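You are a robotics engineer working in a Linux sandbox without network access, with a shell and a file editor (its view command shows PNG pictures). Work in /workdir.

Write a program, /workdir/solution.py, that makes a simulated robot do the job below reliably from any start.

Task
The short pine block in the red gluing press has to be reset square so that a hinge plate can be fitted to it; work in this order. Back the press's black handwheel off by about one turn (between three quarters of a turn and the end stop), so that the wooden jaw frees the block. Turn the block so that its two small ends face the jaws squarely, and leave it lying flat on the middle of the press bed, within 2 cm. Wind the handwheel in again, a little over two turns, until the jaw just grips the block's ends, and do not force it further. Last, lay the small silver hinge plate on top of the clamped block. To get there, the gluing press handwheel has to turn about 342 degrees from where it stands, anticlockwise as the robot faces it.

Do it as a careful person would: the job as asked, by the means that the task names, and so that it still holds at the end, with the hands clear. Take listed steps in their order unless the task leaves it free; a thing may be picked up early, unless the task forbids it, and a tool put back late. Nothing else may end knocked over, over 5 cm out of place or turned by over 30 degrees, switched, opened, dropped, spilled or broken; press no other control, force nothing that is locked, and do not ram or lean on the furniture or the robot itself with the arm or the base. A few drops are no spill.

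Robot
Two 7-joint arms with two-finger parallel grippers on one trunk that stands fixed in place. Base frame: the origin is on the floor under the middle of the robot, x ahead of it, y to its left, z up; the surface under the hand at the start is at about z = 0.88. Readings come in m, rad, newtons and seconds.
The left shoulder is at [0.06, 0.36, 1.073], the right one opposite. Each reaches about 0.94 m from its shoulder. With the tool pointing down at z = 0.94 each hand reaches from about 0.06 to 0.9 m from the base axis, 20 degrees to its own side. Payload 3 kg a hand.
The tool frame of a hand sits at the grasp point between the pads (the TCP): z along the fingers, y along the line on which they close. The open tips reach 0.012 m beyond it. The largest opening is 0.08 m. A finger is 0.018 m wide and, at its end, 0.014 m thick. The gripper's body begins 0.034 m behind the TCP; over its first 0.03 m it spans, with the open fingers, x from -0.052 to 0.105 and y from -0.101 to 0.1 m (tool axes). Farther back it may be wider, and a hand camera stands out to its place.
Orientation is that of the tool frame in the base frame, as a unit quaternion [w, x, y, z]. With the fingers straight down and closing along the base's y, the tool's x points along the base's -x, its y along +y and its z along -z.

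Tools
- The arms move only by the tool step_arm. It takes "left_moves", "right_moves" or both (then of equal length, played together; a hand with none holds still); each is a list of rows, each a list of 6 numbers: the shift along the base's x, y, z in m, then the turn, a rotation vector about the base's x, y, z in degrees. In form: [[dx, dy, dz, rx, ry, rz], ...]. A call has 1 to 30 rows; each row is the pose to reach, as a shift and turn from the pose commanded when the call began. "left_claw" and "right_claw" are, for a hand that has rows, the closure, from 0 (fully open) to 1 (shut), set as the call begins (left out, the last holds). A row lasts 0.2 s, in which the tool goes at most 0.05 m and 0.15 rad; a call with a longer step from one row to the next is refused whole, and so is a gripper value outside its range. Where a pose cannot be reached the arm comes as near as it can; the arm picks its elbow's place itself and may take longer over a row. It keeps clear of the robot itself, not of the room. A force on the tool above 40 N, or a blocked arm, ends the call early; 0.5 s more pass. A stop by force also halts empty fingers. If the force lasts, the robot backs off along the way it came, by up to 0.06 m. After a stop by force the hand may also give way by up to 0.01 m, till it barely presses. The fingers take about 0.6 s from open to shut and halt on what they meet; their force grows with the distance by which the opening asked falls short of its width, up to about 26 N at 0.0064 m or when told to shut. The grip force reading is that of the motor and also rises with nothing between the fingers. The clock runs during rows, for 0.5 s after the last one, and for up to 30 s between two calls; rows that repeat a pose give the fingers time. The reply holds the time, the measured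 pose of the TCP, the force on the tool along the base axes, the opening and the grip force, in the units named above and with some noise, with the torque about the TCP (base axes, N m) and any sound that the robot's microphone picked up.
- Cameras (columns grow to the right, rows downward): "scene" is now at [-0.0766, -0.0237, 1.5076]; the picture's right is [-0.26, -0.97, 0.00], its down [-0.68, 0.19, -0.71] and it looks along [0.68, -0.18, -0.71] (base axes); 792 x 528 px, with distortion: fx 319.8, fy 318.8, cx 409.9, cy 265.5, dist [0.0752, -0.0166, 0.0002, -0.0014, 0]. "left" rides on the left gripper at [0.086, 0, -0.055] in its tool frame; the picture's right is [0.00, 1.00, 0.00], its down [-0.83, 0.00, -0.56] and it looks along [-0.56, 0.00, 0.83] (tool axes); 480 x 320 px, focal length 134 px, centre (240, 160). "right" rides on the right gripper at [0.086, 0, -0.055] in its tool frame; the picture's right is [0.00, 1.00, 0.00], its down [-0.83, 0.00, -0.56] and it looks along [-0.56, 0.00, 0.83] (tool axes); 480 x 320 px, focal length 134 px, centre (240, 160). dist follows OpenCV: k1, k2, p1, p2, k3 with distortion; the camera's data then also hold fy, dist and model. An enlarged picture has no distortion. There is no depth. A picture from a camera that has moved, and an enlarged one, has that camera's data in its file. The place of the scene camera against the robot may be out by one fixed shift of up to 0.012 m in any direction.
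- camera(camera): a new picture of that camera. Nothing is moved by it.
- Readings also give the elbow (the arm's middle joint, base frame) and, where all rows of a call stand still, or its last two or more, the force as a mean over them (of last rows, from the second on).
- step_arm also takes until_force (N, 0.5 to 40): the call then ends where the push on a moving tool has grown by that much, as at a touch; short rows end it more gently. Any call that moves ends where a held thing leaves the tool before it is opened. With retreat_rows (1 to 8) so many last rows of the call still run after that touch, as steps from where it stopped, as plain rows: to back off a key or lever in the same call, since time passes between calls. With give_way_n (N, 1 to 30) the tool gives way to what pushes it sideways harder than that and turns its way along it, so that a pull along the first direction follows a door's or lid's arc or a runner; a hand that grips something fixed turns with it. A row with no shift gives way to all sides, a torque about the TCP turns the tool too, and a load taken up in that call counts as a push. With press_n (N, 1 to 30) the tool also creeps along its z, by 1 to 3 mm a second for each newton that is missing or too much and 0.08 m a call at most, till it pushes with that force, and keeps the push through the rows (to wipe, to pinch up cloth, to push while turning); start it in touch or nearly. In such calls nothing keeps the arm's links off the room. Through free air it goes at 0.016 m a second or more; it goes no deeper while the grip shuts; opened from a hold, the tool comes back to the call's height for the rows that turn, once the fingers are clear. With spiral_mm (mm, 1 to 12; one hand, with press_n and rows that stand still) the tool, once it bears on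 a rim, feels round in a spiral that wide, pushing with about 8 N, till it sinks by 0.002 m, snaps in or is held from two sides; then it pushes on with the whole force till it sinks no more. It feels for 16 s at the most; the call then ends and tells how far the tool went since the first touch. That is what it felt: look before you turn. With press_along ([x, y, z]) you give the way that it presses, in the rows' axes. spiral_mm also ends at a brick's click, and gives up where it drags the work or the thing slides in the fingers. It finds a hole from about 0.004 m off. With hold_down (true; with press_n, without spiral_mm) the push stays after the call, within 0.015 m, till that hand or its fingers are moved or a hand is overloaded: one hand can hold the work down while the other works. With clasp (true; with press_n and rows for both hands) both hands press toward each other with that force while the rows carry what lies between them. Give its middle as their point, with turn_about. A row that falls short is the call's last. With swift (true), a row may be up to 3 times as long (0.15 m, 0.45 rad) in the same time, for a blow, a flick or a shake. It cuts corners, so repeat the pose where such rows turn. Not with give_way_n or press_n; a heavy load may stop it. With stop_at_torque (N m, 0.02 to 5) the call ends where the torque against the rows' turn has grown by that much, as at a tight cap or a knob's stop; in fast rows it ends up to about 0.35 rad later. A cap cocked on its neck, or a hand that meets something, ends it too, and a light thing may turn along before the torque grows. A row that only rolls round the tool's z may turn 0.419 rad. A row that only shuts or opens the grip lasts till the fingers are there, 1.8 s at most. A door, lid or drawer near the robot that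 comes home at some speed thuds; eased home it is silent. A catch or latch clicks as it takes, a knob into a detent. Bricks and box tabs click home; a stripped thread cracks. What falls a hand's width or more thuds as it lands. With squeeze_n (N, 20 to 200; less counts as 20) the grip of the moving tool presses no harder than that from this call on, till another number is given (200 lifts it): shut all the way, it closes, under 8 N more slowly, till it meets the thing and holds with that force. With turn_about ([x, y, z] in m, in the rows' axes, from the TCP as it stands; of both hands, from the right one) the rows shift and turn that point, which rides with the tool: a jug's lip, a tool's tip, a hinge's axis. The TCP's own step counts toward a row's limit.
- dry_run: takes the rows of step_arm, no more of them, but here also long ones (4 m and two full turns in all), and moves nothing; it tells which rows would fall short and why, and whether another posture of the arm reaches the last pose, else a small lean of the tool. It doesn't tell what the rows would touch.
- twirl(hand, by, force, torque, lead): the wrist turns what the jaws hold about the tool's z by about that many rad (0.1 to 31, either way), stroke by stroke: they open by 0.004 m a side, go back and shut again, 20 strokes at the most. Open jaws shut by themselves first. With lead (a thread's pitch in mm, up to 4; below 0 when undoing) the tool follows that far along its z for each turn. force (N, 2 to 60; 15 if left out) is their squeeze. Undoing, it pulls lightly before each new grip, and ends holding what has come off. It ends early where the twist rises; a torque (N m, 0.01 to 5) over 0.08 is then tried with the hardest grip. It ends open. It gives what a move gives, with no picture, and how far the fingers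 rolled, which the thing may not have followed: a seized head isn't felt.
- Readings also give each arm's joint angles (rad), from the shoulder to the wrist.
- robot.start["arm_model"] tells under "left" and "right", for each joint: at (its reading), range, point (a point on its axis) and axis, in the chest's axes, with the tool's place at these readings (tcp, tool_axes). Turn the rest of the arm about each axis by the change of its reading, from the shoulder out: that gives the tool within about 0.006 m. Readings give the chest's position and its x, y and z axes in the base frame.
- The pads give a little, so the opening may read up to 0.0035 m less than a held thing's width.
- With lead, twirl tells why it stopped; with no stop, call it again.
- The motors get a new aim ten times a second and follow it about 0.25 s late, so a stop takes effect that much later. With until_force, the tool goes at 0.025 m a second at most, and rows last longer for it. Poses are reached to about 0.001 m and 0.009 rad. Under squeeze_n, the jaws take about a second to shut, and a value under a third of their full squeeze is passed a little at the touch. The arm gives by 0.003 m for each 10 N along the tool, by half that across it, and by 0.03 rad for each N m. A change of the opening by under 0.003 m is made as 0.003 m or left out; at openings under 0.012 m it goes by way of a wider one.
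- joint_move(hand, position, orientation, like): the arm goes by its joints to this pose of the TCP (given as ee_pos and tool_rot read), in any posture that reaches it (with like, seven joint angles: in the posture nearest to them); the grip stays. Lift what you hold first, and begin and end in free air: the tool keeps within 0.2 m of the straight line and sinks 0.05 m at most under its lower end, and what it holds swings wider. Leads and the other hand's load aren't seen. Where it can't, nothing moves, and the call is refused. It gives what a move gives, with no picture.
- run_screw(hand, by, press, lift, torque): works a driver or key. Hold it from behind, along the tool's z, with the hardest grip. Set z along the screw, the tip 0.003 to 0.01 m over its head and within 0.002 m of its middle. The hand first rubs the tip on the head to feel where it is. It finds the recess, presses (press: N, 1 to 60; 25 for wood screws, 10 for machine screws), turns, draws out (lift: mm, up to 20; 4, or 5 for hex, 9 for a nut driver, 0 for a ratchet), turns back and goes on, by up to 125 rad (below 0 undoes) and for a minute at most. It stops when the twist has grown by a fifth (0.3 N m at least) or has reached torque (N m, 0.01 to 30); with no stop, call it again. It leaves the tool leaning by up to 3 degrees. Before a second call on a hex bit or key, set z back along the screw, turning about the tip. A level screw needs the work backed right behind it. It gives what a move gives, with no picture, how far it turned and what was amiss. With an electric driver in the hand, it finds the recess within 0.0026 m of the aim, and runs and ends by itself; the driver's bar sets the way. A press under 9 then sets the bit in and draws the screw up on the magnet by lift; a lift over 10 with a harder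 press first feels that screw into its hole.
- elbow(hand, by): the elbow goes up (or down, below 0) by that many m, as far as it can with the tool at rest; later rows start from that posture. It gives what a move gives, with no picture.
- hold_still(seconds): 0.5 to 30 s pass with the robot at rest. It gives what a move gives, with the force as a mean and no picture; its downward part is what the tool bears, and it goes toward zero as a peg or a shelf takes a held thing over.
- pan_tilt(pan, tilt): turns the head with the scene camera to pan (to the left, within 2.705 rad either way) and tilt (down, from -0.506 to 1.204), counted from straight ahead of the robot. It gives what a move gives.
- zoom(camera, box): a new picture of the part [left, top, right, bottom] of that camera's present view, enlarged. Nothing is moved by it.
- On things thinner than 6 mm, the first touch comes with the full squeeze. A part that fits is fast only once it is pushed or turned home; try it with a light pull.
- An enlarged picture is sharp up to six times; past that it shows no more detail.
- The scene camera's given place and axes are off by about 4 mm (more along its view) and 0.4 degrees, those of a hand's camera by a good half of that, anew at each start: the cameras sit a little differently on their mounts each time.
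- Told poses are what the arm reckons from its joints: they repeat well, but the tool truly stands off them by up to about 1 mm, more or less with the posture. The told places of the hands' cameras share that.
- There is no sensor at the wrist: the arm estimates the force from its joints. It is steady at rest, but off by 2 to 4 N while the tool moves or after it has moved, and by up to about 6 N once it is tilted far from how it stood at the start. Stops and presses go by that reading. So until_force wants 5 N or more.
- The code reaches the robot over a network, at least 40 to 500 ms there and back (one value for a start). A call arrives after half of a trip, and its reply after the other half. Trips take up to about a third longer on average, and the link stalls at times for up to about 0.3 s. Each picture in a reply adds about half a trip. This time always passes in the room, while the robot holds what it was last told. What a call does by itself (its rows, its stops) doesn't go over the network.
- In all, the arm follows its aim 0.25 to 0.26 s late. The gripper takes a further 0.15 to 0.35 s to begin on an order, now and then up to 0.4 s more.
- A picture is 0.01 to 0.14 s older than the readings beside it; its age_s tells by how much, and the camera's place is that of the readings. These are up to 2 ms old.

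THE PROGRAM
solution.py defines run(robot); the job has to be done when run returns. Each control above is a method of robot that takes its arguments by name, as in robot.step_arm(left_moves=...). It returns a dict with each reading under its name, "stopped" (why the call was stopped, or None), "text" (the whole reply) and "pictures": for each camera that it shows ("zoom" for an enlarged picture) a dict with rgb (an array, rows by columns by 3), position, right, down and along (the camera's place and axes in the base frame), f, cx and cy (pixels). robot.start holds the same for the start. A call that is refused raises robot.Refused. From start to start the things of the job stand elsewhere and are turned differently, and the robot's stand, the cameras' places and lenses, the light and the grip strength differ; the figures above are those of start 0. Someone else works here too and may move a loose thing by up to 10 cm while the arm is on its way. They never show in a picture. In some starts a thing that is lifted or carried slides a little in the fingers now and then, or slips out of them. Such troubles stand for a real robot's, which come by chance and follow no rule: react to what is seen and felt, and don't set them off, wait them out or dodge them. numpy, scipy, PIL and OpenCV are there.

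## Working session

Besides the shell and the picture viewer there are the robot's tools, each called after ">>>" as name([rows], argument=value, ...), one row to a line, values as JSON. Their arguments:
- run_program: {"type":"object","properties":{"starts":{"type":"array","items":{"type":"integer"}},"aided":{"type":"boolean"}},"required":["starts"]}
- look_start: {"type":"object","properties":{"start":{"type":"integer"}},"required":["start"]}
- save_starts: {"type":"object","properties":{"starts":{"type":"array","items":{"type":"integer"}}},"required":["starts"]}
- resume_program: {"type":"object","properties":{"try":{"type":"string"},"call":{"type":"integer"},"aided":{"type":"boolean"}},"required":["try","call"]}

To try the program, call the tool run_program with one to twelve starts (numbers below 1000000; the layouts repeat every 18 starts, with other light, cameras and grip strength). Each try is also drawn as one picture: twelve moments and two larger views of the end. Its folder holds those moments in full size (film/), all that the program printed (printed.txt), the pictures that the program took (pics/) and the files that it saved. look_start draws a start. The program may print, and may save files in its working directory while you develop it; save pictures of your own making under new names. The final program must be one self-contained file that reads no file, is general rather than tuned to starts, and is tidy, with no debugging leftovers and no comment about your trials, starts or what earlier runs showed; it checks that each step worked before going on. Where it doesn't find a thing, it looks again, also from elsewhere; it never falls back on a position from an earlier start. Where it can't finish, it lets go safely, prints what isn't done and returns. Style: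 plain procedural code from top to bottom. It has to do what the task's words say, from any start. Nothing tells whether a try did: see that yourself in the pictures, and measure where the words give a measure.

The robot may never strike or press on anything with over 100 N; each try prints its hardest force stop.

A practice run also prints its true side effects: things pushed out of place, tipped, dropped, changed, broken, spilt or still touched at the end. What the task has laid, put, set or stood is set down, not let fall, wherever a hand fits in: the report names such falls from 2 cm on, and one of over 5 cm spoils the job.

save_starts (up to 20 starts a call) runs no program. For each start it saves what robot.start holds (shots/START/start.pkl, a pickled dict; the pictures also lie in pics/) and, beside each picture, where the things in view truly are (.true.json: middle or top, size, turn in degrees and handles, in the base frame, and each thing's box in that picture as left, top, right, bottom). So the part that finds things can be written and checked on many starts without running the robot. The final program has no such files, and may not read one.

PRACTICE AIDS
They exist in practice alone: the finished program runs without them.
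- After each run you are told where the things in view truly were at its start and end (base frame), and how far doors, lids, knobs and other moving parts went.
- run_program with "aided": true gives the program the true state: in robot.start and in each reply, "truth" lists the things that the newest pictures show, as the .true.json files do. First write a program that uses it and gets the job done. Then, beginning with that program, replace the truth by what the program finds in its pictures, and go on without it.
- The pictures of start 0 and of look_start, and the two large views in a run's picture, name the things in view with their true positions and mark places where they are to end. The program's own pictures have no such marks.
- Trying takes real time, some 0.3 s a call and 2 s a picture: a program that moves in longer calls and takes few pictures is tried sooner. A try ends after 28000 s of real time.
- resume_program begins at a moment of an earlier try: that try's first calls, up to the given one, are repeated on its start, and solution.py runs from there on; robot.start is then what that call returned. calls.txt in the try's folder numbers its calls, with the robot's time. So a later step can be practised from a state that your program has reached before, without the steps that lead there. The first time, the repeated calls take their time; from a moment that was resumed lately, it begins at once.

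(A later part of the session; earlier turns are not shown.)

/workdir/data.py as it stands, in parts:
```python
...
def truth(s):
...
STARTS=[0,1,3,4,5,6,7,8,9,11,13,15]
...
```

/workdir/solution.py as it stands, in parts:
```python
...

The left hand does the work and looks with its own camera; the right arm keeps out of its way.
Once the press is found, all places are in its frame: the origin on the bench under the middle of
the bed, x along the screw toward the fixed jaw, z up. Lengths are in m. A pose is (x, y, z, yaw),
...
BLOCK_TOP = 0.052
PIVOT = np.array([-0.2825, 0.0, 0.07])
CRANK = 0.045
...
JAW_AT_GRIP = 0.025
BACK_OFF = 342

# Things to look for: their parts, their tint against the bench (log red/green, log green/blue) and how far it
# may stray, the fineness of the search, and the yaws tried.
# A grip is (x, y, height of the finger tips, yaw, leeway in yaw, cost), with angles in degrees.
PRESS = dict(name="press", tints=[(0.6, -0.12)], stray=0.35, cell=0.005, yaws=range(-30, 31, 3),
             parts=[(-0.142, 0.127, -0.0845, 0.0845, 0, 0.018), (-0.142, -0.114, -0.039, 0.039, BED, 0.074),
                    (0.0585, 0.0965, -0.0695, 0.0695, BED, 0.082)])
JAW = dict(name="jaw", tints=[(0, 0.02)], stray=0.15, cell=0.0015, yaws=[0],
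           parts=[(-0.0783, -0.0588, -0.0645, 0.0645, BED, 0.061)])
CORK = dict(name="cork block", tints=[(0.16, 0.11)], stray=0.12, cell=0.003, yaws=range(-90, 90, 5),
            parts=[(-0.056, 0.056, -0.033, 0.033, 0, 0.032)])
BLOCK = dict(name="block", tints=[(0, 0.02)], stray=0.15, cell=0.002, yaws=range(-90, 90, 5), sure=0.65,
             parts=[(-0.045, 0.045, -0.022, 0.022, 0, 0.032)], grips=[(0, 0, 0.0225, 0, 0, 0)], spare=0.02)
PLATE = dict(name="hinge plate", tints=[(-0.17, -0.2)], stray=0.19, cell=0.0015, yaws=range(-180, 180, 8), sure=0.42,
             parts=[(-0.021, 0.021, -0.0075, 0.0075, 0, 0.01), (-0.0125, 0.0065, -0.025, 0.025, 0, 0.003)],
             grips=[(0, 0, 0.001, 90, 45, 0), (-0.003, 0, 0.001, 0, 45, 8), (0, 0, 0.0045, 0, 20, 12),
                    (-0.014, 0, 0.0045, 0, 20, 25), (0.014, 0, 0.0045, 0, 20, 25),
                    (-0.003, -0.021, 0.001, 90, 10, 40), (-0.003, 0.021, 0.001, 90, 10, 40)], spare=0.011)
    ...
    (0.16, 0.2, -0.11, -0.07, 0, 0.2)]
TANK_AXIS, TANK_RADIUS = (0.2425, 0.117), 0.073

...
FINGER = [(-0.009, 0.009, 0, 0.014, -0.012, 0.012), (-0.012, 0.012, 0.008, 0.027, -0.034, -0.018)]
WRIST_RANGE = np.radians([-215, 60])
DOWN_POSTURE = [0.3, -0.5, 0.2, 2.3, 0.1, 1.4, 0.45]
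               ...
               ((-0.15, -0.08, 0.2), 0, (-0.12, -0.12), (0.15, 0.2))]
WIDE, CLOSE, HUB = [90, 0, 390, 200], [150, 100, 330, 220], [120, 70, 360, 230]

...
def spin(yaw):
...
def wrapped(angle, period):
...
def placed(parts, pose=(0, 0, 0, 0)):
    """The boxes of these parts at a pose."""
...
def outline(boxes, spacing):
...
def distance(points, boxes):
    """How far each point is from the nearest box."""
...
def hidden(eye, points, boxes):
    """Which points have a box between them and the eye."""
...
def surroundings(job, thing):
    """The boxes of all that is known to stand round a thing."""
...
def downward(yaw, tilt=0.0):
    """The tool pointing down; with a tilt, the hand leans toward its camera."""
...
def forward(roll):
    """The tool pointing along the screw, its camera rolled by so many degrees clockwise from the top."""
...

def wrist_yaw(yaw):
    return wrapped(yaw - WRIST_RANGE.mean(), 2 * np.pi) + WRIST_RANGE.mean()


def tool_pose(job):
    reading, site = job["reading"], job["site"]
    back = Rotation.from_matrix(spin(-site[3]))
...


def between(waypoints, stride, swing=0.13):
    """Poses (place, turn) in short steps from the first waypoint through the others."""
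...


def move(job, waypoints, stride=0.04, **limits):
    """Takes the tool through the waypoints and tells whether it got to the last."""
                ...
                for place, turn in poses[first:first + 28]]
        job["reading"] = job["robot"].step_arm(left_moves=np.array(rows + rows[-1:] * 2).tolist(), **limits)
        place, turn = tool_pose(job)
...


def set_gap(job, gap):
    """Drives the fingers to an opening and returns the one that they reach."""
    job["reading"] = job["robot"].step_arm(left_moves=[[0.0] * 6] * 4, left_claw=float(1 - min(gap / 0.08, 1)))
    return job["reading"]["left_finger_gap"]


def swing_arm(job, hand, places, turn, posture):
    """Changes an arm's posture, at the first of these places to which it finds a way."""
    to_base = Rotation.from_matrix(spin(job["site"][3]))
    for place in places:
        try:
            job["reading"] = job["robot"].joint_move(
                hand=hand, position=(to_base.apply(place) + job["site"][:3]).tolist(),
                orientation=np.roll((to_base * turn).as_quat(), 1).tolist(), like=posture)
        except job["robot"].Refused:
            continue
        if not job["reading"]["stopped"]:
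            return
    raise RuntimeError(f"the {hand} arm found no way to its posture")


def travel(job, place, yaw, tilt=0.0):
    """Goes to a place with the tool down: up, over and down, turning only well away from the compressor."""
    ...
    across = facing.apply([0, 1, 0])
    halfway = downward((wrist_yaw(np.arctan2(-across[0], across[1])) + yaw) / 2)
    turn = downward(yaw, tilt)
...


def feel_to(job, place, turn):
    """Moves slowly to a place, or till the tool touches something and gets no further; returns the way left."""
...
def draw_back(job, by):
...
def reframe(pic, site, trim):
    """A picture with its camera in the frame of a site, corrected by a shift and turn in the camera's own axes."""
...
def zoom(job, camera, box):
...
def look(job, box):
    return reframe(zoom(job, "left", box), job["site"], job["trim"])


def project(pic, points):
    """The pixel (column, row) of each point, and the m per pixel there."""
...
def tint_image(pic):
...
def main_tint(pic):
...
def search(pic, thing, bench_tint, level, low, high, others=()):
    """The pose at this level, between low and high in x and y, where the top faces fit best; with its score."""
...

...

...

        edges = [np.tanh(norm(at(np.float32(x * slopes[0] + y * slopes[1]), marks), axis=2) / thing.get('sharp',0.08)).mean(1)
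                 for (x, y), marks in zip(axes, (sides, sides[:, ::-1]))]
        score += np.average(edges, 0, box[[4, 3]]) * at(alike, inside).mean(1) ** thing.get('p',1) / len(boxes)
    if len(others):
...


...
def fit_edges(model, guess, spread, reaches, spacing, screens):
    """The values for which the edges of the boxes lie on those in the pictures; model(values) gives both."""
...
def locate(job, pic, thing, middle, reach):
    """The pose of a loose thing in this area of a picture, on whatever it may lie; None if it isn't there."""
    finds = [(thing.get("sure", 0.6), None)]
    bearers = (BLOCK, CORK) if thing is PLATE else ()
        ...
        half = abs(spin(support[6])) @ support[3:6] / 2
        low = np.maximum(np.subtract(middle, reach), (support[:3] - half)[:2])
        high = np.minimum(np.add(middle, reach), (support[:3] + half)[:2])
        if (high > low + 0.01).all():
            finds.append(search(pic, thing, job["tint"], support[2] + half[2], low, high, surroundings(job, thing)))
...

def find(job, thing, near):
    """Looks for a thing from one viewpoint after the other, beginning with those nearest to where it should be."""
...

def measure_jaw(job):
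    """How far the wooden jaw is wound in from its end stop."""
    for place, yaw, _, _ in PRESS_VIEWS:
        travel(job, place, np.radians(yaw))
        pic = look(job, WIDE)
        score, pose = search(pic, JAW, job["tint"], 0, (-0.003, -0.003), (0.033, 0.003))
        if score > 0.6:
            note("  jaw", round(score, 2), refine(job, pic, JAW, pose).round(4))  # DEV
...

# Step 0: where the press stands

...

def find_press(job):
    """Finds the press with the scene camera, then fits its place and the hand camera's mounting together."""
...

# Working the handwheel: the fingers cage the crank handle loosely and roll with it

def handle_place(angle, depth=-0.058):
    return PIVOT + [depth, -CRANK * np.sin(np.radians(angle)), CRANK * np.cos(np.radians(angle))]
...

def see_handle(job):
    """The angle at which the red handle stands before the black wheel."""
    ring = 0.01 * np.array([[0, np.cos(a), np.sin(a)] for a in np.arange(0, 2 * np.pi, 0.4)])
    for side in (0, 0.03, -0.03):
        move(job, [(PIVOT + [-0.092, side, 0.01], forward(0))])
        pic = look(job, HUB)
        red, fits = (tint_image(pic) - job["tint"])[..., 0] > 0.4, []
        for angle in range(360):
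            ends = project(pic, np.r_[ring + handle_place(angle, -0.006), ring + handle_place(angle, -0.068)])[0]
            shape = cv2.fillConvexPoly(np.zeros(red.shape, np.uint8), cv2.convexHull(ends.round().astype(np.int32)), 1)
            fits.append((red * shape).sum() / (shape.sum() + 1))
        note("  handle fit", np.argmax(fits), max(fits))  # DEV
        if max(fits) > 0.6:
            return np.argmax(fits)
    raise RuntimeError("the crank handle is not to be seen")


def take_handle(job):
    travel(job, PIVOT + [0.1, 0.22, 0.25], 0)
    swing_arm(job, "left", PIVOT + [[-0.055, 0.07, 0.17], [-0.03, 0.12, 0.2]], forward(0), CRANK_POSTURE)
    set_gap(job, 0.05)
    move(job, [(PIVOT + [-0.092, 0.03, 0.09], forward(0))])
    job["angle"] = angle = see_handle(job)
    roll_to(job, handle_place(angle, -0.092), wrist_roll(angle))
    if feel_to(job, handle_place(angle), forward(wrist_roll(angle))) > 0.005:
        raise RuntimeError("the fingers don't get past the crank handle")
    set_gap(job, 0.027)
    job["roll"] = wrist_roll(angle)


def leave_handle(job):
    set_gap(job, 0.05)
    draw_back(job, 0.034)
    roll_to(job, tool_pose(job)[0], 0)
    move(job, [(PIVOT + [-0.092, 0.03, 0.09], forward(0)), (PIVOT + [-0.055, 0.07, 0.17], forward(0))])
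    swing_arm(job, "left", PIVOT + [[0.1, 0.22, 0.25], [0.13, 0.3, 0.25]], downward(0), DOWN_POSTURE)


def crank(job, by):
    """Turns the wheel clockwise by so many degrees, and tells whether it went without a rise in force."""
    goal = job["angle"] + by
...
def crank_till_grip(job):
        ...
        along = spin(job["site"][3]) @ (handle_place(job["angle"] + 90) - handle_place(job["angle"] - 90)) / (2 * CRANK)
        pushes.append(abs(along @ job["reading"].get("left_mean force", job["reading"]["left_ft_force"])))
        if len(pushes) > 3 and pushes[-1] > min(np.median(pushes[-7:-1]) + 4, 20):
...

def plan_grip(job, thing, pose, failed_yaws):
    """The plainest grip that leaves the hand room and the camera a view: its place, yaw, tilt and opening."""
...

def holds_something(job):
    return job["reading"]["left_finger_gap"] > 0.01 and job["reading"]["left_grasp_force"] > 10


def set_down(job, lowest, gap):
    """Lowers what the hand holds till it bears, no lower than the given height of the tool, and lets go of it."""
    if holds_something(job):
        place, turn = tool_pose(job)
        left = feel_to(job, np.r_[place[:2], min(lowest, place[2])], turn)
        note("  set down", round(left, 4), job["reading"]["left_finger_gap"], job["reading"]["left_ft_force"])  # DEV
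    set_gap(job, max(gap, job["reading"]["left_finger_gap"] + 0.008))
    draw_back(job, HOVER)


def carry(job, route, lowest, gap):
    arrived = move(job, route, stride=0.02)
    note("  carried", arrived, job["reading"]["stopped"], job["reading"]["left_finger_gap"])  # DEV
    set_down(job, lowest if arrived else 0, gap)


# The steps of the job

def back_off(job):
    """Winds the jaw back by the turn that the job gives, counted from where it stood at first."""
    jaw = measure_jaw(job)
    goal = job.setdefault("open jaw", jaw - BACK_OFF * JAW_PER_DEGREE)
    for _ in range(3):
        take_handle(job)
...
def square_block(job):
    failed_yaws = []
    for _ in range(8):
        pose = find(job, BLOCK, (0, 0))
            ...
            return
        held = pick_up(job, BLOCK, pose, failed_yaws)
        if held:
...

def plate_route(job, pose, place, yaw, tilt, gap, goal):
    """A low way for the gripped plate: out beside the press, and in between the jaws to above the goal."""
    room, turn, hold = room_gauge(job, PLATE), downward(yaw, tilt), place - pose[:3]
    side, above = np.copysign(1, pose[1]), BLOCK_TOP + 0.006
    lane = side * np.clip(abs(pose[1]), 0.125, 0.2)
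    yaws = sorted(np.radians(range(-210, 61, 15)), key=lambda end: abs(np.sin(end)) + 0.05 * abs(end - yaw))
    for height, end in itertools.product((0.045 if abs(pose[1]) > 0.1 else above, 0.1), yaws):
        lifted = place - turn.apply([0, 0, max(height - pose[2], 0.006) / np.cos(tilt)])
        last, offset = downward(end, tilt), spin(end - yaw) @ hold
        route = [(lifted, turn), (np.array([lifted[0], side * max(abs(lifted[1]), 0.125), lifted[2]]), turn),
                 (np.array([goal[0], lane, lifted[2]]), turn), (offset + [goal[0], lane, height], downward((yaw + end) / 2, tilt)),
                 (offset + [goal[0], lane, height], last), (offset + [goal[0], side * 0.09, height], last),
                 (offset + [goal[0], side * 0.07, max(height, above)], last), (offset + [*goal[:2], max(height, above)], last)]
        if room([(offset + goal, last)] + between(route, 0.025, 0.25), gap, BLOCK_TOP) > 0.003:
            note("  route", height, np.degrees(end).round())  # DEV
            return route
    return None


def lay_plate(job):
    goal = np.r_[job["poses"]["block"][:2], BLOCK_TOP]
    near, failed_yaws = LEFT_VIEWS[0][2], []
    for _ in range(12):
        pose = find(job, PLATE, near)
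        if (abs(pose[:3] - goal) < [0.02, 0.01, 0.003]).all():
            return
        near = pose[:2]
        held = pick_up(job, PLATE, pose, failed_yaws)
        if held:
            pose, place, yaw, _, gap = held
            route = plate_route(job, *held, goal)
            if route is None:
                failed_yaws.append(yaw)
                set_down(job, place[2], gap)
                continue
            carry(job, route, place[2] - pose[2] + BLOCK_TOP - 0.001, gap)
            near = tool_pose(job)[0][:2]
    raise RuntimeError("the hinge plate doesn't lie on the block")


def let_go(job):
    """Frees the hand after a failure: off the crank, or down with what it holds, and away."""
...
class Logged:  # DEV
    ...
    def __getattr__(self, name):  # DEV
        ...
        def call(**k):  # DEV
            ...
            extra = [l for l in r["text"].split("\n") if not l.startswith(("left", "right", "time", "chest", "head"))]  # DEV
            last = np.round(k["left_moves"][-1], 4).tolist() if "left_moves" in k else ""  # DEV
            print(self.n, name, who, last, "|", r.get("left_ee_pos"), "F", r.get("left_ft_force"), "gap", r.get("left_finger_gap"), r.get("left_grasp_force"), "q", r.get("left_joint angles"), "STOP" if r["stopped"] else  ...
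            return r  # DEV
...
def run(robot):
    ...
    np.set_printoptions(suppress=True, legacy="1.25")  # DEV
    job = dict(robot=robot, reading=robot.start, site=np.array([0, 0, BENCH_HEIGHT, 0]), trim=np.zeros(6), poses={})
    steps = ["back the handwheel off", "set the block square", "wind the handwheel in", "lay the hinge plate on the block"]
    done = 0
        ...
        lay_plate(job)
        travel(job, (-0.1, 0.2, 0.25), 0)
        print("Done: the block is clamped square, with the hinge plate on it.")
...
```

```bash
cd /workdir
python - <<'E'
s=open('solution.py').read()
def rep(a,b,n=1):
    global s
    assert s.count(a)>=1,a
    s=s.replace(a,b)
def block(a,b,new):
    global s
    i=s.index(a);j=s.index(b,i)
    s=s[:i]+new+s[j:]
rep("thing.get('sharp',0.08)","0.08");rep("thing.get('p',1)","2")
rep('tints=[(-0.17, -0.2)], stray=0.19, cell=0.0015, yaws=range(-180, 180, 8), sure=0.42,','tints=[(-0.09, -0.14), (-0.17, -0.22), (-0.25, -0.27)], stray=0.14, cell=0.0015,\n             yaws=range(-180, 180, 8), sure=0.4,')
rep('''The left hand does the work and looks with its own camera; the right arm keeps out of its way.
''','''One hand works at a time and looks with its own camera: the left, or the right for things that lie
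to the right of the press. Viewpoints, postures and the wrist's range are the left's, and are mirrored.
''')
block('WRIST_RANGE =','WIDE, CLOSE','''SIDES = {"left": 1, "right": -1}
WRIST_MIDDLE, WRIST_REACH = np.radians([-77.5, 137.5])
DOWN_POSTURE = np.array([0.3, -0.5, 0.2, 2.3, 0.1, 1.4, 0.45])
CRANK_POSTURE = np.array([1.0, 0.4, 0.6, 2.4, -1.6, 1.7, -0.4])
PARKED_POSTURE = np.array([1.7, -0.1, -1.1, 2.0, 0.0, 1.3, 0.5])
READY_PLACES = np.array([(0.42, 0.35, 1.2), (0.45, 0.42, 1.22)])
PARKED_PLACES = np.array([(0.42, 0.6, 1.25), (0.48, 0.5, 1.23)])
CRUISE = 0.18
HOVER = 0.08

# Viewpoints: the tool's place and yaw, and the middle and reach of the area searched from there.
PRESS_VIEWS = [((-0.02, 0.02, 0.18), -90, (0, 0), (0.15, 0.1)), ((-0.01, 0, 0.2), 0, (-0.02, 0), (0.13, 0.14)),
               ((-0.02, 0, 0.2), -180, (0, 0), (0.13, 0.14))]
SIDE_VIEWS = [((-0.04, 0.17, 0.24), -90, (-0.03, 0.2), (0.24, 0.13)), ((0.02, 0.2, 0.22), 0, (0.05, 0.22), (0.17, 0.16)),
              ((-0.15, 0.14, 0.22), 0, (-0.15, 0.16), (0.13, 0.22))]
''')
rep("HUB = [90, 0, 390, 200], [150, 100, 330, 220], [120, 70, 360, 230]","HUB = [90, 0, 390, 200], [150, 100, 330, 220], [150, 135, 330, 255]")
block('def wrist_yaw(','def between(','''def side(job):
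    return SIDES[job["hand"]]


def wrist_yaw(job, yaw):
    return wrapped(yaw - side(job) * WRIST_MIDDLE, 2 * np.pi) + side(job) * WRIST_MIDDLE


def reading(job, name):
    return job["reply"][f"{job['hand']}_{name}"]


def in_base(job, places):
    return places @ spin(job["site"][3]).T + job["site"][:3]


def tool_pose(job):
    back = Rotation.from_matrix(spin(-job["site"][3]))
    turn = Rotation.from_quat(np.roll(reading(job, "tool_rot"), -1))
    return back.apply(reading(job, "ee_pos") - job["site"][:3]), back * turn


''')
rep('''job["reading"] = job["robot"].step_arm(left_moves=np.array(rows + rows[-1:] * 2).tolist(), **limits)''','''job["reply"] = job["robot"].step_arm(**{f"{job['hand']}_moves": np.array(rows + rows[-1:] * 2).tolist()}, **limits)''')
block('def set_gap(','def travel(','''def set_gap(job, gap):
    """Drives the fingers to an opening and returns the one that they reach."""
    hand, closure = job["hand"], float(1 - min(gap / 0.08, 1))
    job["reply"] = job["robot"].step_arm(**{f"{hand}_moves": [[0.0] * 6] * 4, f"{hand}_claw": closure})
    return reading(job, "finger_gap")


def swing_arm(job, base_places, turn, posture):
    """Changes the arm's posture, at the first of these places to which it finds a way."""
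    orientation = np.roll((Rotation.from_matrix(spin(job["site"][3])) * turn).as_quat(), 1).tolist()
    like = (posture * np.resize([side(job), 1], 7)).tolist()
    for place in base_places:
        try:
            job["reply"] = job["robot"].joint_move(hand=job["hand"], position=place.tolist(), orientation=orientation, like=like)
        except job["robot"].Refused:
            continue
        if not job["reply"]["stopped"]:
            return
    raise RuntimeError(f"the {job['hand']} arm found no way to its posture")


''')
rep("wrist_yaw(np.arctan2(","wrist_yaw(job, np.arctan2(")
rep('reframe(zoom(job, "left", box)','reframe(zoom(job, job["hand"], box)')
rep('''        low = np.maximum(np.subtract(middle, reach), (support[:3] - half)[:2])
        high = np.minimum(np.add(middle, reach), (support[:3] + half)[:2])
''','''        low = np.maximum(np.subtract(middle, reach), (support[:3] - half)[:2] + 0.005)
        high = np.minimum(np.add(middle, reach), (support[:3] + half)[:2] - 0.005)
''')
block('def find(job','def measure_jaw(','''def go_to_view(job, view):
    travel(job, np.multiply(view[0], [1, side(job), 1]), side(job) * np.radians(view[1]))


def find(job, thing, near):
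    """Looks for a thing from one viewpoint after the other, first where it should be, then with the other hand."""
    for hand in sorted(SIDES, key=lambda hand: hand != job["hand"]):
        use_hand(job, hand)
        mirror = np.array([1, side(job)])
        for view in sorted(PRESS_VIEWS + SIDE_VIEWS, key=lambda view: (abs(mirror * near - view[2]) > view[3]).any()):
            go_to_view(job, view)
            pic = look(job, WIDE)
            if thing is PLATE:
                locate(job, pic, CORK, mirror * view[2], view[3])
            pose = locate(job, pic, thing, mirror * view[2], view[3])
            if pose is not None:
                return pose
    raise RuntimeError(f"the {thing['name']} is nowhere to be seen")


''')
rep('''    for place, yaw, _, _ in PRESS_VIEWS:
        travel(job, place, np.radians(yaw))
''','''    for view in PRESS_VIEWS:
        go_to_view(job, view)
''')
rep("# Step 0: where the press stands","# Where the press stands")
block('def find_press(','# Working the handwheel','''def survey(job):
    """Fits the place of the press and the mounting of the hand's camera together, from several views."""
    shots = []
    for view in SIDE_VIEWS[1::-1] + PRESS_VIEWS[::-1]:
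        go_to_view(job, view)
        shots.append(zoom(job, job["hand"], WIDE))
    job["tint"] = main_tint(shots[1])
    pics = [reframe(shot, job["site"], np.zeros(6)) for shot in shots[2:]]
    score, pose = max((search(pic, PRESS, job["tint"], 0, (-0.04, -0.04), (0.04, 0.04)) for pic in pics), key=lambda find: find[0])
    if score < PRESS["sure"]:
        raise RuntimeError(f"the {job['hand']} hand's camera doesn't show the press")
    site = shifted_site(job["site"], pose)

    def model(values):
        return [reframe(shot, np.insert(values[:3], 2, site[2]), values[3:]) for shot in shots], placed(PRESS["parts"])

    values = fit_edges(model, np.r_[site[[0, 1, 3]], np.zeros(6)], np.array([0.02, 0.02, 0.1] + [0.002] * 3 + [0.004] * 3),
                       (0.012, 0.009, 0.006, 0.004, 0.003, 0.002, 0.0015, 0.0015), 0.005, np.zeros((0, 7)))
    job["site"], job["trim"] = np.insert(values[:3], 2, site[2]), values[3:]
    note("site", job["site"].round(4), job["trim"].round(4), round(score, 2))  # DEV


def park(job):
    places, posture = (PARKED_PLACES, PARKED_POSTURE) if job["hand"] == "right" else (READY_PLACES, DOWN_POSTURE)
    swing_arm(job, places * [1, side(job), 1], downward(0), posture)


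def clear_hand(job):
    travel(job, (-0.15, 0.25 * side(job), 0.3), 0)


def use_hand(job, hand):
    if hand != job["hand"]:
        clear_hand(job)
        park(job)
        job["hand"] = hand
        swing_arm(job, READY_PLACES * [1, side(job), 1], downward(0), DOWN_POSTURE)
        survey(job)


def find_press(job):
    """Takes both arms out of the scene camera's way, finds the press with it, and looks closer with the left hand."""
    job["hand"] = "right"
    park(job)
    job["hand"] = "left"
    move(job, [(READY_PLACES[0] - job["site"][:3], downward(0))])
    for pan in (-0.1, 0.35, -0.55):
        job["robot"].pan_tilt(pan=pan, tilt=0.8)
        pic = reframe(zoom(job, "scene", [198, 132, 594, 396]), job["site"], np.zeros(6))
        middle = 0.6 * spin(pan)[:2, 0]
        score, pose = search(pic, PRESS, main_tint(pic), 0, middle - 0.3, middle + 0.3)
        note("scene", round(score, 2), pose.round(3))  # DEV
        if score > PRESS["sure"]:
            job["site"] = shifted_site(job["site"], pose)
            return survey(job)
    raise RuntimeError("the press is nowhere to be seen")


''')
rep("def handle_place(angle, depth=-0.058):","def handle_place(angle, depth=-0.06):")
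block('def see_handle(','def crank(job','''def see_handle(job):
    """The angle at which the red handle stands before the black wheel."""
    ring = 0.01 * np.array([[0, np.cos(a), np.sin(a)] for a in np.arange(0, 2 * np.pi, 0.4)])
    for aside in (0, 0.03, -0.03):
        move(job, [(PIVOT + [-0.06, aside, 0.105], forward(0))])
        pic = look(job, HUB)
        shapes = np.zeros((180, *pic["rgb"].shape[:2]), np.uint8)
        for shape, angle in zip(shapes, range(0, 360, 2)):
            ends = project(pic, np.r_[ring + handle_place(angle, -0.006), ring + handle_place(angle, -0.068)])[0]
            cv2.fillConvexPoly(shape, cv2.convexHull(ends.round().astype(np.int32)), 1)
        red = ((tint_image(pic) - job["tint"])[..., 0] > 0.4) & shapes.any(0)
        fits = (shapes & red).sum((1, 2)) / (shapes | red).sum((1, 2))
        note("  handle fit", 2 * fits.argmax(), fits.max().round(2))  # DEV
        if fits.max() > 0.5:
            return 2 * fits.argmax()
    raise RuntimeError("the crank handle is not to be seen")


def beside_handle(angle):
    """The tool pose from which the open fingers slide sideways over the handle, on the side toward the lobby."""
    place, turn = handle_place(angle), forward(wrist_roll(angle))
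    slot = turn.apply([0.075, 0, 0])
    return place + slot * np.copysign(1, slot @ (LOBBY - place)), turn


def take_handle(job):
    use_hand(job, "left")
    travel(job, PIVOT + [0.1, 0.22, 0.25], 0)
    swing_arm(job, in_base(job, PIVOT + [[-0.055, 0.07, 0.17], [-0.03, 0.12, 0.2]]), forward(0), CRANK_POSTURE)
    set_gap(job, 0.08)
    job["angle"] = angle = see_handle(job)
    job["roll"] = wrist_roll(angle)
    set_gap(job, 0.05)
    roll_to(job, LOBBY, job["roll"])
    if not move(job, [beside_handle(angle)], stride=0.015) or feel_to(job, handle_place(angle), forward(job["roll"])) > 0.005:
        raise RuntimeError("the fingers don't get round the crank handle")
    set_gap(job, 0.027)


def withdraw_from_handle(job):
    set_gap(job, 0.05)
    place, turn = beside_handle(job["angle"])
    move(job, [(place, turn), (LOBBY, turn)], stride=0.015)


def leave_handle(job):
    withdraw_from_handle(job)
    roll_to(job, LOBBY, 0)
    move(job, [(PIVOT + [-0.055, 0.07, 0.17], forward(0))])
    swing_arm(job, in_base(job, PIVOT + [[0.1, 0.22, 0.25], [0.13, 0.3, 0.25]]), downward(0), DOWN_POSTURE)


''')
rep("BACK_OFF = 342\n","BACK_OFF = 342\nLOBBY = PIVOT + [-0.06, 0.05, 0.1]  # beside the wheel, where the hand can roll freely\n")
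rep('''job["reading"].get("left_mean force", job["reading"]["left_ft_force"])''','''job["reply"].get("left_mean force", reading(job, "ft_force"))''')
block('def plan_grip(','def holds_something(','''def tool_over(point, tilt):
    """The tool's place at which the lowest edge of the finger tips is level with a point."""
    return point + [0, 0, 0.012 * np.cos(tilt) + 0.009 * abs(np.sin(tilt))]


def way_in(place, turn):
    backs = [place - turn.apply([0, 0, back]) for back in (0, 0.02, 0.05, HOVER)]
    return [(back, turn) for back in backs + [np.r_[backs[-1][:2], CRUISE]]]


def plan_grip(job, thing, pose, grips):
    """The plainest grip that leaves the hand room and the camera a view: its place, yaw, tilt and opening; or None."""
    options = []
    for x, y, height, turned, leeway, cost in grips:
        for flip, skew, tilt in itertools.product((0, 180), range(-leeway, leeway + 1, 5), range(-30, 31, 10)):
            yaw = wrist_yaw(job, pose[3] + np.radians(turned + flip + skew))
            tried = sum(abs(yaw - failed) < 0.3 for failed in job["failed yaws"])
            if abs(yaw - side(job) * WRIST_MIDDLE) <= WRIST_REACH:
                total = cost + min(abs(skew), 20) + abs(tilt) + abs(yaw) + 30 * tried
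                options.append((total, x, y, height, yaw, np.radians(tilt)))
    room, boxes = room_gauge(job, thing), placed(thing["parts"], pose)
    shape, best_total, best = outline(boxes, 0.002), np.inf, None
    for total, x, y, height, yaw, tilt in sorted(options):
        if total >= best_total:
            break
        place, turn = tool_over(pose[:3] + spin(pose[3]) @ [x, y, height], tilt), downward(yaw, tilt)
        reached = abs((shape[shape[:, 2] > pose[2] + height] - place) @ spin(yaw))
        gap = 2 * reached[reached[:, 0] < 0.013, 1].max() + thing["spare"] if len(reached) else 0
        least = room(way_in(place, turn), gap, pose[2])
        eye = place + turn.apply([0.086, 0, -0.055 - HOVER])
        total += 12000 * (0.005 - least) + 50 * hidden(eye, boxes[:1, :3], surroundings(job, thing))[0]
        if least > 0.001 and total < best_total:
            best_total, best = total, (place, yaw, tilt, gap)
    note("  grip", best and (round(best_total), best[0].round(4), np.degrees(best[1:3]).round(), round(best[3], 3)))  # DEV
    return best


def close_in(job, thing, pose, grips):
    """Brings the hand close over a thing, looking on the way; returns its pose and the grip, or None."""
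    if side(job) * pose[1] < -0.08:
        use_hand(job, min(SIDES, key=lambda hand: hand == job["hand"]))
    for _ in range(4):
        grip = plan_grip(job, thing, pose, grips)
        if grip is None:
            return None
        place, yaw, tilt, gap = grip
        turn, planned = downward(yaw, tilt), pose
        if not travel(job, place - turn.apply([0, 0, HOVER]), yaw, tilt):
            break
        set_gap(job, gap)
        for back in (HOVER, 0.04):
            move(job, [(place + pose[:3] - planned[:3] - turn.apply([0, 0, back]), turn)], stride=0.015)
            pose = locate(job, look(job, CLOSE), thing, pose[:2], (0.025, 0.025))
            if pose is None or norm((pose - planned)[:3]) > 0.005 or abs(wrapped((pose - planned)[3], np.pi)) > 0.1:
                break
        else:
            return pose, place + pose[:3] - planned[:3], yaw, tilt, gap
        move(job, [(place - turn.apply([0, 0, HOVER]), turn)])
        if pose is None:
            break
    job["failed yaws"].append(yaw)
    return None


def pick_up(job, thing, pose):
    """Grips a thing; returns its pose and the grip, or None with the hand free again."""
    grip = close_in(job, thing, pose, thing["grips"])
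    if grip:
        pose, place, yaw, tilt, gap = grip
        if feel_to(job, place, downward(yaw, tilt)) < 0.003 and 0.012 < set_gap(job, 0) < gap - 0.003:
            note("  holds", reading(job, "finger_gap"), (tool_pose(job)[0] - place).round(4))  # DEV
            return pose, tool_pose(job)[0], yaw, tilt, gap
        note("  missed", reading(job, "finger_gap"), (tool_pose(job)[0] - place).round(4))  # DEV
        set_gap(job, gap)
        draw_back(job, HOVER)
        job["failed yaws"].append(yaw)
    return None


''')
block('def holds_something(','# The steps of the job','''def holds_something(job):
    return reading(job, "finger_gap") > 0.01 and reading(job, "grasp_force") > 10


def set_down(job, lowest, gap):
    """Lowers what the hand holds till it bears, no lower than the given height of the tool, and lets go of it."""
    if holds_something(job):
        place, turn = tool_pose(job)
        left = feel_to(job, np.r_[place[:2], min(lowest, place[2])], turn)
        note("  set down", round(left, 4), reading(job, "finger_gap"), reading(job, "ft_force"))  # DEV
    set_gap(job, max(gap, reading(job, "finger_gap") + 0.008))
    draw_back(job, HOVER)


def carry(job, route, lowest, gap):
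    """Takes what the hand holds along a route and sets it down; if the hand is held up, back where it came from."""
    start = tool_pose(job)
    arrived = move(job, route[:1], stride=0.02) and move(job, route[1:], stride=0.02)
    note("  carried", arrived, job["reply"]["stopped"], reading(job, "finger_gap"), tool_pose(job)[0].round(3))  # DEV
    if not arrived and holds_something(job):
        poses = route[:1] + between(route, 0.02)
        reached = np.argmin([norm(place - tool_pose(job)[0]) for place, _ in poses])
        lowest = start[0][2] if move(job, poses[reached::-1] + [(start[0] + [0, 0, 0.004], start[1])]) else 0
    set_down(job, lowest, gap)


''')
rep('''    failed_yaws = []
    for _ in range(8):''','''    job["failed yaws"] = []
    for _ in range(8):''')
rep("pick_up(job, BLOCK, pose, failed_yaws)","pick_up(job, BLOCK, pose)")
block('def plate_route(','def let_go(','''def plate_route(job, pose, place, yaw, tilt, gap, goal):
    """A low way for the gripped plate: out beside the press, and in between the jaws to above the goal."""
    room, turn, hold = room_gauge(job, PLATE), downward(yaw, tilt), place - pose[:3]
    outward, above = np.copysign(1, pose[1]), BLOCK_TOP + 0.012
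    lane = outward * np.clip(abs(pose[1]), 0.125, 0.2)
    yaws = sorted(side(job) * np.radians(range(-210, 61, 15)), key=lambda end: abs(np.sin(end)) + 0.05 * abs(end - yaw))
    for height, end in itertools.product((0.045 if abs(pose[1]) > 0.1 else above, 0.1), yaws):
        lifted = place - turn.apply([0, 0, max(height - pose[2], 0.006) / np.cos(tilt)])
        last, offset = downward(end, tilt), spin(end - yaw) @ hold
        route = [(lifted, turn), (np.array([lifted[0], outward * max(abs(lifted[1]), 0.125), lifted[2]]), turn),
                 (np.array([goal[0], lane, lifted[2]]), turn), (offset + [goal[0], lane, height], downward((yaw + end) / 2, tilt)),
                 (offset + [goal[0], lane, height], last), (offset + [goal[0], outward * 0.09, height], last),
                 (offset + [goal[0], outward * 0.07, max(height, above)], last), (offset + [*goal[:2], max(height, above)], last)]
        if room([(offset + goal, last)] + between(route, 0.025, 0.25), gap, BLOCK_TOP) > 0.003:
            note("  route", height, np.degrees(end).round())  # DEV
            return route
    return None


def drag_clear(job, pose):
    """Draws the plate toward open space with the shut fingers on its top, where there is no room to grip it."""
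    touch = close_in(job, PLATE, pose, [(0, 0, 0.0105, 0, 90, 0)])
    if touch:
        pose, place, yaw, tilt, _ = touch
        turn, boxes, room = downward(yaw, tilt), surroundings(job, PLATE), room_gauge(job, PLATE)
        shape, best_space, best = outline(placed(PLATE["parts"], pose), 0.005), 0, None
        for length, heading in itertools.product(np.arange(0.01, 0.05, 0.005), np.radians(range(0, 360, 15))):
            shift = spin(heading) @ [length, 0, 0]
            foot = pose[:3] + shift * (1 + 0.01 / length) - [0, 0, 0.001]
            points = np.maximum(np.r_[shape + shift / 2, shape + shift], [-1, -1, pose[2] + 0.005])
            space = distance((pose[:3] + shift)[None] + [0, 0, 0.1], np.r_[boxes, placed([TANK])])[0]
            space += distance(np.maximum(shape + shift, [-1, -1, pose[2] + 0.03]), boxes[2:]).min()
            if (space > best_space and distance(foot[None], boxes)[0] == 0 and distance(points, boxes).min() > 0
                    and room([(place + shift / 2, turn), (place + shift, turn)], 0, pose[2]) > 0.001):
                best_space, best = space, shift
        note("  drag", best)  # DEV
        if best is not None and feel_to(job, place, turn) < 0.003:
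            move(job, [(place, turn), (place + best, turn)], stride=0.003, press_n=8)
            note("  dragged", (tool_pose(job)[0] - place).round(4), reading(job, "ft_force"), job["reply"]["stopped"])  # DEV
        draw_back(job, HOVER)


def lay_plate(job):
    goal, near = np.r_[job["poses"]["block"][:2], BLOCK_TOP], np.array([0, 0.2 * side(job)])
    job["failed yaws"] = []
    for _ in range(12):
        pose = find(job, PLATE, near)
        if (abs(pose[:3] - goal) < [0.02, 0.01, 0.003]).all():
            return
        near = pose[:2]
        if plan_grip(job, PLATE, pose, PLATE["grips"]) is None:
            drag_clear(job, pose)
            continue
        held = pick_up(job, PLATE, pose)
        if held:
            pose, place, yaw, _, gap = held
            route = plate_route(job, *held, goal)
            if route is None:
                job["failed yaws"].append(yaw)
                set_down(job, place[2], gap)
                continue
            carry(job, route, place[2] - pose[2] + BLOCK_TOP - 0.001, gap)
            near = tool_pose(job)[0][:2]
    raise RuntimeError("the hinge plate doesn't lie on the block")


''')
rep("TANK_AXIS, TANK_RADIUS = (0.2425, 0.117), 0.073","TANK = (0.1695, 0.3155, -0.05, 0.35, 0.044, 0.19)\nTANK_AXIS, TANK_RADIUS = (0.2425, 0.117), 0.073")
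rep('''            set_gap(job, 0.05)
            draw_back(job, 0.034)
        else:''','''            if norm((tool_pose(job)[0] - PIVOT)[1:]) < CRANK + 0.02:
                withdraw_from_handle(job)
        else:''')
rep('job["reading"]','job["reply"]')
rep('reading=robot.start','reply=robot.start')
rep("travel(job, (-0.1, 0.2, 0.25), 0)","clear_hand(job)")
rep('yaws=range(-30, 31, 3),','yaws=range(-30, 31, 3), sure=0.25,')
rep('last = np.round(k["left_moves"][-1], 4).tolist() if "left_moves" in k else ""','h = "right" if "right_moves" in k or k.get("hand") == "right" else "left"; last = np.round(k[h + "_moves"][-1], 4).tolist() if h + "_moves" in k else ""')
rep('r.get("left_ee_pos"), "F", r.get("left_ft_force"), "gap", r.get("left_finger_gap"), r.get("left_grasp_force"), "q", r.get("left_joint angles")','h[0], r.get(h + "_ee_pos"), "F", r.get(h + "_ft_force"), "gap", r.get(h + "_finger_gap"), r.get(h + "_grasp_force"), "q", r.get(h + "_joint angles")')
open('solution.py','w').write(s)
E
cat > t12.py <<'E'
from data import *
for s in STARTS:
    site,P=truth(s);ps=pics(s);t=main_tint(ps[4]);z=np.zeros(6)
    pic=reframe(ps[0],np.array([0,0,.88,0]),z);m=.6*spin(-.1)[:2,0]
    sc,po=search(pic,PRESS,main_tint(pic),0,m-.3,m+.3)
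    fs=search(pic,PRESS,main_tint(pic),0,m-.3,m+.3,np.array([[*site[:2],0,.16,.16,.02,0]]))[0]
    V=[reframe(p,site,z) for p in ps[1:5]]
    job=dict(poses={'jaw':np.array([.012,0,0,0])})
    print(s,'scene %.2f (%.2f)'%(sc,fs),((po-site)[:2]*1000).round(),'hand',np.array([search(p,PRESS,t,0,(-.04,-.04),(.04,.04))[0] for p in V[:3]]),
     'jaw',np.array([search(p,JAW,t,0,(-.003,-.003),(.033,.003))[0] for p in V[:3]]),
     'block',np.array([search(p,BLOCK,t,.02,(-.13,-.08),(.12,.08),surroundings(job,BLOCK))[0] for p in V[:3]]),np.array([search(p,BLOCK,t,0,(-.15,-.14),(.15,.14),surroundings(job,BLOCK))[0] for p in V[:3]]),
     'cork %.2f'%search(V[3],CORK,t,0,(-.26,.07),(.2,.33),surroundings(job,CORK))[0])
E
time python t12.py
```

```text
0 scene 0.56 (0.31) [  5. -10.] hand [0.42 0.51 0.3 ] jaw [0.94 0.86 0.89] block [0.85 0.83 0.89] [0.47 0.47 0.43] cork 0.91
1 scene 0.54 (0.32) [5. 0.] hand [0.57 0.55 0.32] jaw [0.97 0.91 0.91] block [0.84 0.86 0.87] [0.45 0.48 0.5 ] cork 0.95
3 scene 0.58 (0.33) [15. -5.] hand [0.53 0.49 0.32] jaw [0.97 0.9  0.92] block [0.87 0.9  0.88] [0.5  0.63 0.48] cork 0.93
4 scene 0.62 (0.31) [10.  0.] hand [0.53 0.55 0.35] jaw [0.95 0.84 0.92] block [0.82 0.84 0.88] [0.44 0.46 0.42] cork 0.91
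5 scene 0.61 (0.31) [-5. -5.] hand [0.57 0.53 0.33] jaw [0.96 0.9  0.9 ] block [0.89 0.86 0.93] [0.47 0.4  0.5 ] cork 0.94
6 scene 0.57 (0.30) [-5.  5.] hand [0.59 0.56 0.33] jaw [0.95 0.92 0.9 ] block [0.85 0.86 0.89] [0.52 0.49 0.5 ] cork 0.93
7 scene 0.58 (0.32) [15.  0.] hand [0.59 0.56 0.35] jaw [0.96 0.89 0.91] block [0.86 0.87 0.9 ] [0.45 0.41 0.43] cork 0.90
8 scene 0.56 (0.33) [5. 5.] hand [0.57 0.54 0.32] jaw [0.98 0.91 0.87] block [0.87 0.85 0.88] [0.47 0.44 0.46] cork 0.94
9 scene 0.56 (0.31) [10.  5.] hand [0.4 0.5 0.3] jaw [0.96 0.88 0.89] block [0.85 0.87 0.89] [0.43 0.43 0.43] cork 0.94
11 scene 0.63 (0.31) [-0.  0.] hand [0.59 0.56 0.34] jaw [0.95 0.86 0.93] block [0.77 0.73 0.86] [0.43 0.39 0.4 ] cork 0.87
13 scene 0.58 (0.31) [20. -5.] hand [0.6  0.55 0.34] jaw [0.96 0.85 0.91] block [0.87 0.86 0.91] [0.44 0.4  0.44] cork 0.94
15 scene 0.58 (0.30) [ -0. -10.] hand [0.61 0.58 0.36] jaw [0.88 0.82 0.91] block [0.83 0.85 0.88] [0.49 0.63 0.43] cork 0.94
real	0m46.283s
user	0m47.345s
sys	0m1.794s
```

```bash
cd /workdir && python - <<'E'
s=open('solution.py').read()
s=s.replace("sure=0.25","sure=0.4").replace("cell=0.0015, yaws=[0],","cell=0.0015, yaws=[0], sure=0.6,").replace("cell=0.003, yaws=range(-90, 90, 5),","cell=0.003, yaws=range(-90, 90, 5), sure=0.6,")
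s=s.replace('thing.get("sure", 0.6)','thing["sure"]').replace("if score > 0.6:",'if score > JAW["sure"]:')
open('solution.py','w').write(s)
E
cp solution.py master.py
cat > exp.sh <<'E'
#!/bin/bash
# usage: exp.sh  (body of run() on stdin) -> solution.py = master.py with other run(); restore with cp master.py solution.py
python - "$(cat)" <<'P'
import sys,textwrap
s=open('/workdir/master.py').read()
s=s[:s.index('    steps = [')]+textwrap.indent(sys.argv[1],'    ')+'\n'
open('/workdir/solution.py','w').write(s)
P
E
chmod +x exp.sh
./exp.sh <<'E'
find_press(job)
measure_jaw(job)
job["poses"]["block"]=np.array([.0125,-.017,.02,0])
lay_plate(job)
E
```

```text
(no output)
```

>>> resume_program(try="015_start7", call=177)

```text
start 7: the program crashed; ended at 915 s after 237 calls; force stops 1, the hardest at 54 N; side effects: none; picture: runs/017_start7/film.png
truly, at the start (base frame, m): gluing press handwheel middle [0.278, -0.057, 0.952], turned to 432.0 degrees (shut 0.0, open 1080.0); pine offcut middle [0.568, -0.005, 0.916], turned 26.0 degrees; gluing press bed top [0.563, -0.05, 0.9], turned -90.0 degrees; hinge plate middle [0.694, 0.151, 0.885], turned 142.0 degrees; front right screw middle [0.47, 0.289, 0.982], turned to 0.0 degrees (shut 0.0, open 1800.0); cork sanding block middle [0.503, 0.2, 0.896], turned 8.0 degrees; compressor switch middle [0.748, 0.1, 1.08], turned to -7.0 degrees (shut -7.0, open 7.0); compressor drain valve middle [0.715, 0.203, 0.935], turned to -0.0 degrees (shut 0.0, open 90.0); compressor regulator middle [0.74, 0.055, 1.13], turned to -0.0 degrees (shut 0.0, open 180.0); thin packers drawer middle [0.845, 0.219, 1.226], slid to 0.0 (shut 0.0, open 0.13); gluing press jaw middle [0.503, -0.05, 0.922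], slid to 0.012 (shut 0.0, open 0.03); compressor relief pull middle [0.712, -0.02, 1.01], slid to -0.0 (shut 0.0, open 0.008); brown plugs drawer middle [0.845, 0.219, 1.307], slid to 0.0 (shut 0.0, open 0.13); compressor fan middle [0.825, -0.046, 1.12], turned to 0.0 degrees (shut 0.0, open 360.0); thick packers drawer middle [0.845, 0.083, 1.226], slid to -0.0 (shut 0.0, open 0.13); odd fixings drawer middle [0.845, -0.053, 1.226], slid to 0.0 (shut 0.0, open 0.13)
truly, at the end (base frame, m): gluing press handwheel middle [0.278, -0.049, 0.943], turned to 911.8 degrees (shut 0.0, open 1080.0); pine offcut middle [0.575, -0.067, 0.918], turned 0.0 degrees; gluing press bed top [0.563, -0.05, 0.9], turned -90.0 degrees; hinge plate middle [0.589, 0.001, 0.905], turned 178.0 degrees; gluing press jaw middle [0.516, -0.05, 0.922], slid to 0.0253 (shut 0.0, open 0.03); compressor relief pull middle [0.712, -0.02, 1.01], slid to -0.0 (shut 0.0, open 0.008); cork sanding block middle [0.503, 0.2, 0.896], turned 8.0 degrees; compressor switch middle [0.748, 0.1, 1.08], turned to -7.0 degrees (shut -7.0, open 7.0); compressor regulator middle [0.74, 0.055, 1.13], turned to -0.0 degrees (shut 0.0, open 180.0); compressor drain valve middle [0.715, 0.203, 0.935], turned to -0.0 degrees (shut 0.0, open 90.0); front right screw middle [0.47, 0.289, 0.982], turned to 0.0 degrees (shut 0.0, open 1800.0); compressor fan middle [0.825, -0.046, 1.12], turned to 0.0 degrees (shut 0.0, open 360.0); air clamp ram middle [0.45, -0.74, 0.968], slid to -0.0 (shut 0.0, open 0.045); carpenter pencil middle [0.83, 0.149, 0.884], turned 70.0 degrees; glue brush middle [0.408, -0.512, 0.887], turned 80.0 degrees; odd fixings drawer middle [0.845, -0.053, 1.226], slid to 0.0 (shut 0.0, open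 0.13)
truly, parts that move: gluing press handwheel turns from 0 (shut) to 1080 (open) degrees: 432 at the start, 91 to 911.8 on the way, 911.8 at the end; front right screw turns from 0 (shut) to 1800 (open) degrees: 0 at the start, 0 to 0 on the way, 0 at the end; compressor switch turns from -7 (shut) to 7 (open) degrees: -7 at the start, -7 to -7 on the way, -7 at the end; compressor drain valve turns from 0 (shut) to 90 (open) degrees: -0 at the start, -0 to -0 on the way, -0 at the end; compressor regulator turns from 0 (shut) to 180 (open) degrees: -0 at the start, -0 to -0 on the way, -0 at the end; thin packers drawer slides from 0 (shut) to 130 (open) mm: 0 at the start, 0 to 0 on the way, 0 at the end; gluing press jaw slides from 0 (shut) to 30 (open) mm: 12 at the start, 2.5 to 25.3 on the way, 25.3 at the end; compressor relief pull slides from 0 (shut) to 8 (open) mm: -0 at the start, -0 to -0 on the way, -0 at the end
Traceback (most recent call last):
  File "solution.py", line 904, in run
    lay_plate(job)
    ~~~~~~~~~^^^^^
  File "solution.py", line 864, in lay_plate
    raise RuntimeError("the hinge plate doesn't lie on the block")
RuntimeError: the hinge plate doesn't lie on the block
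```

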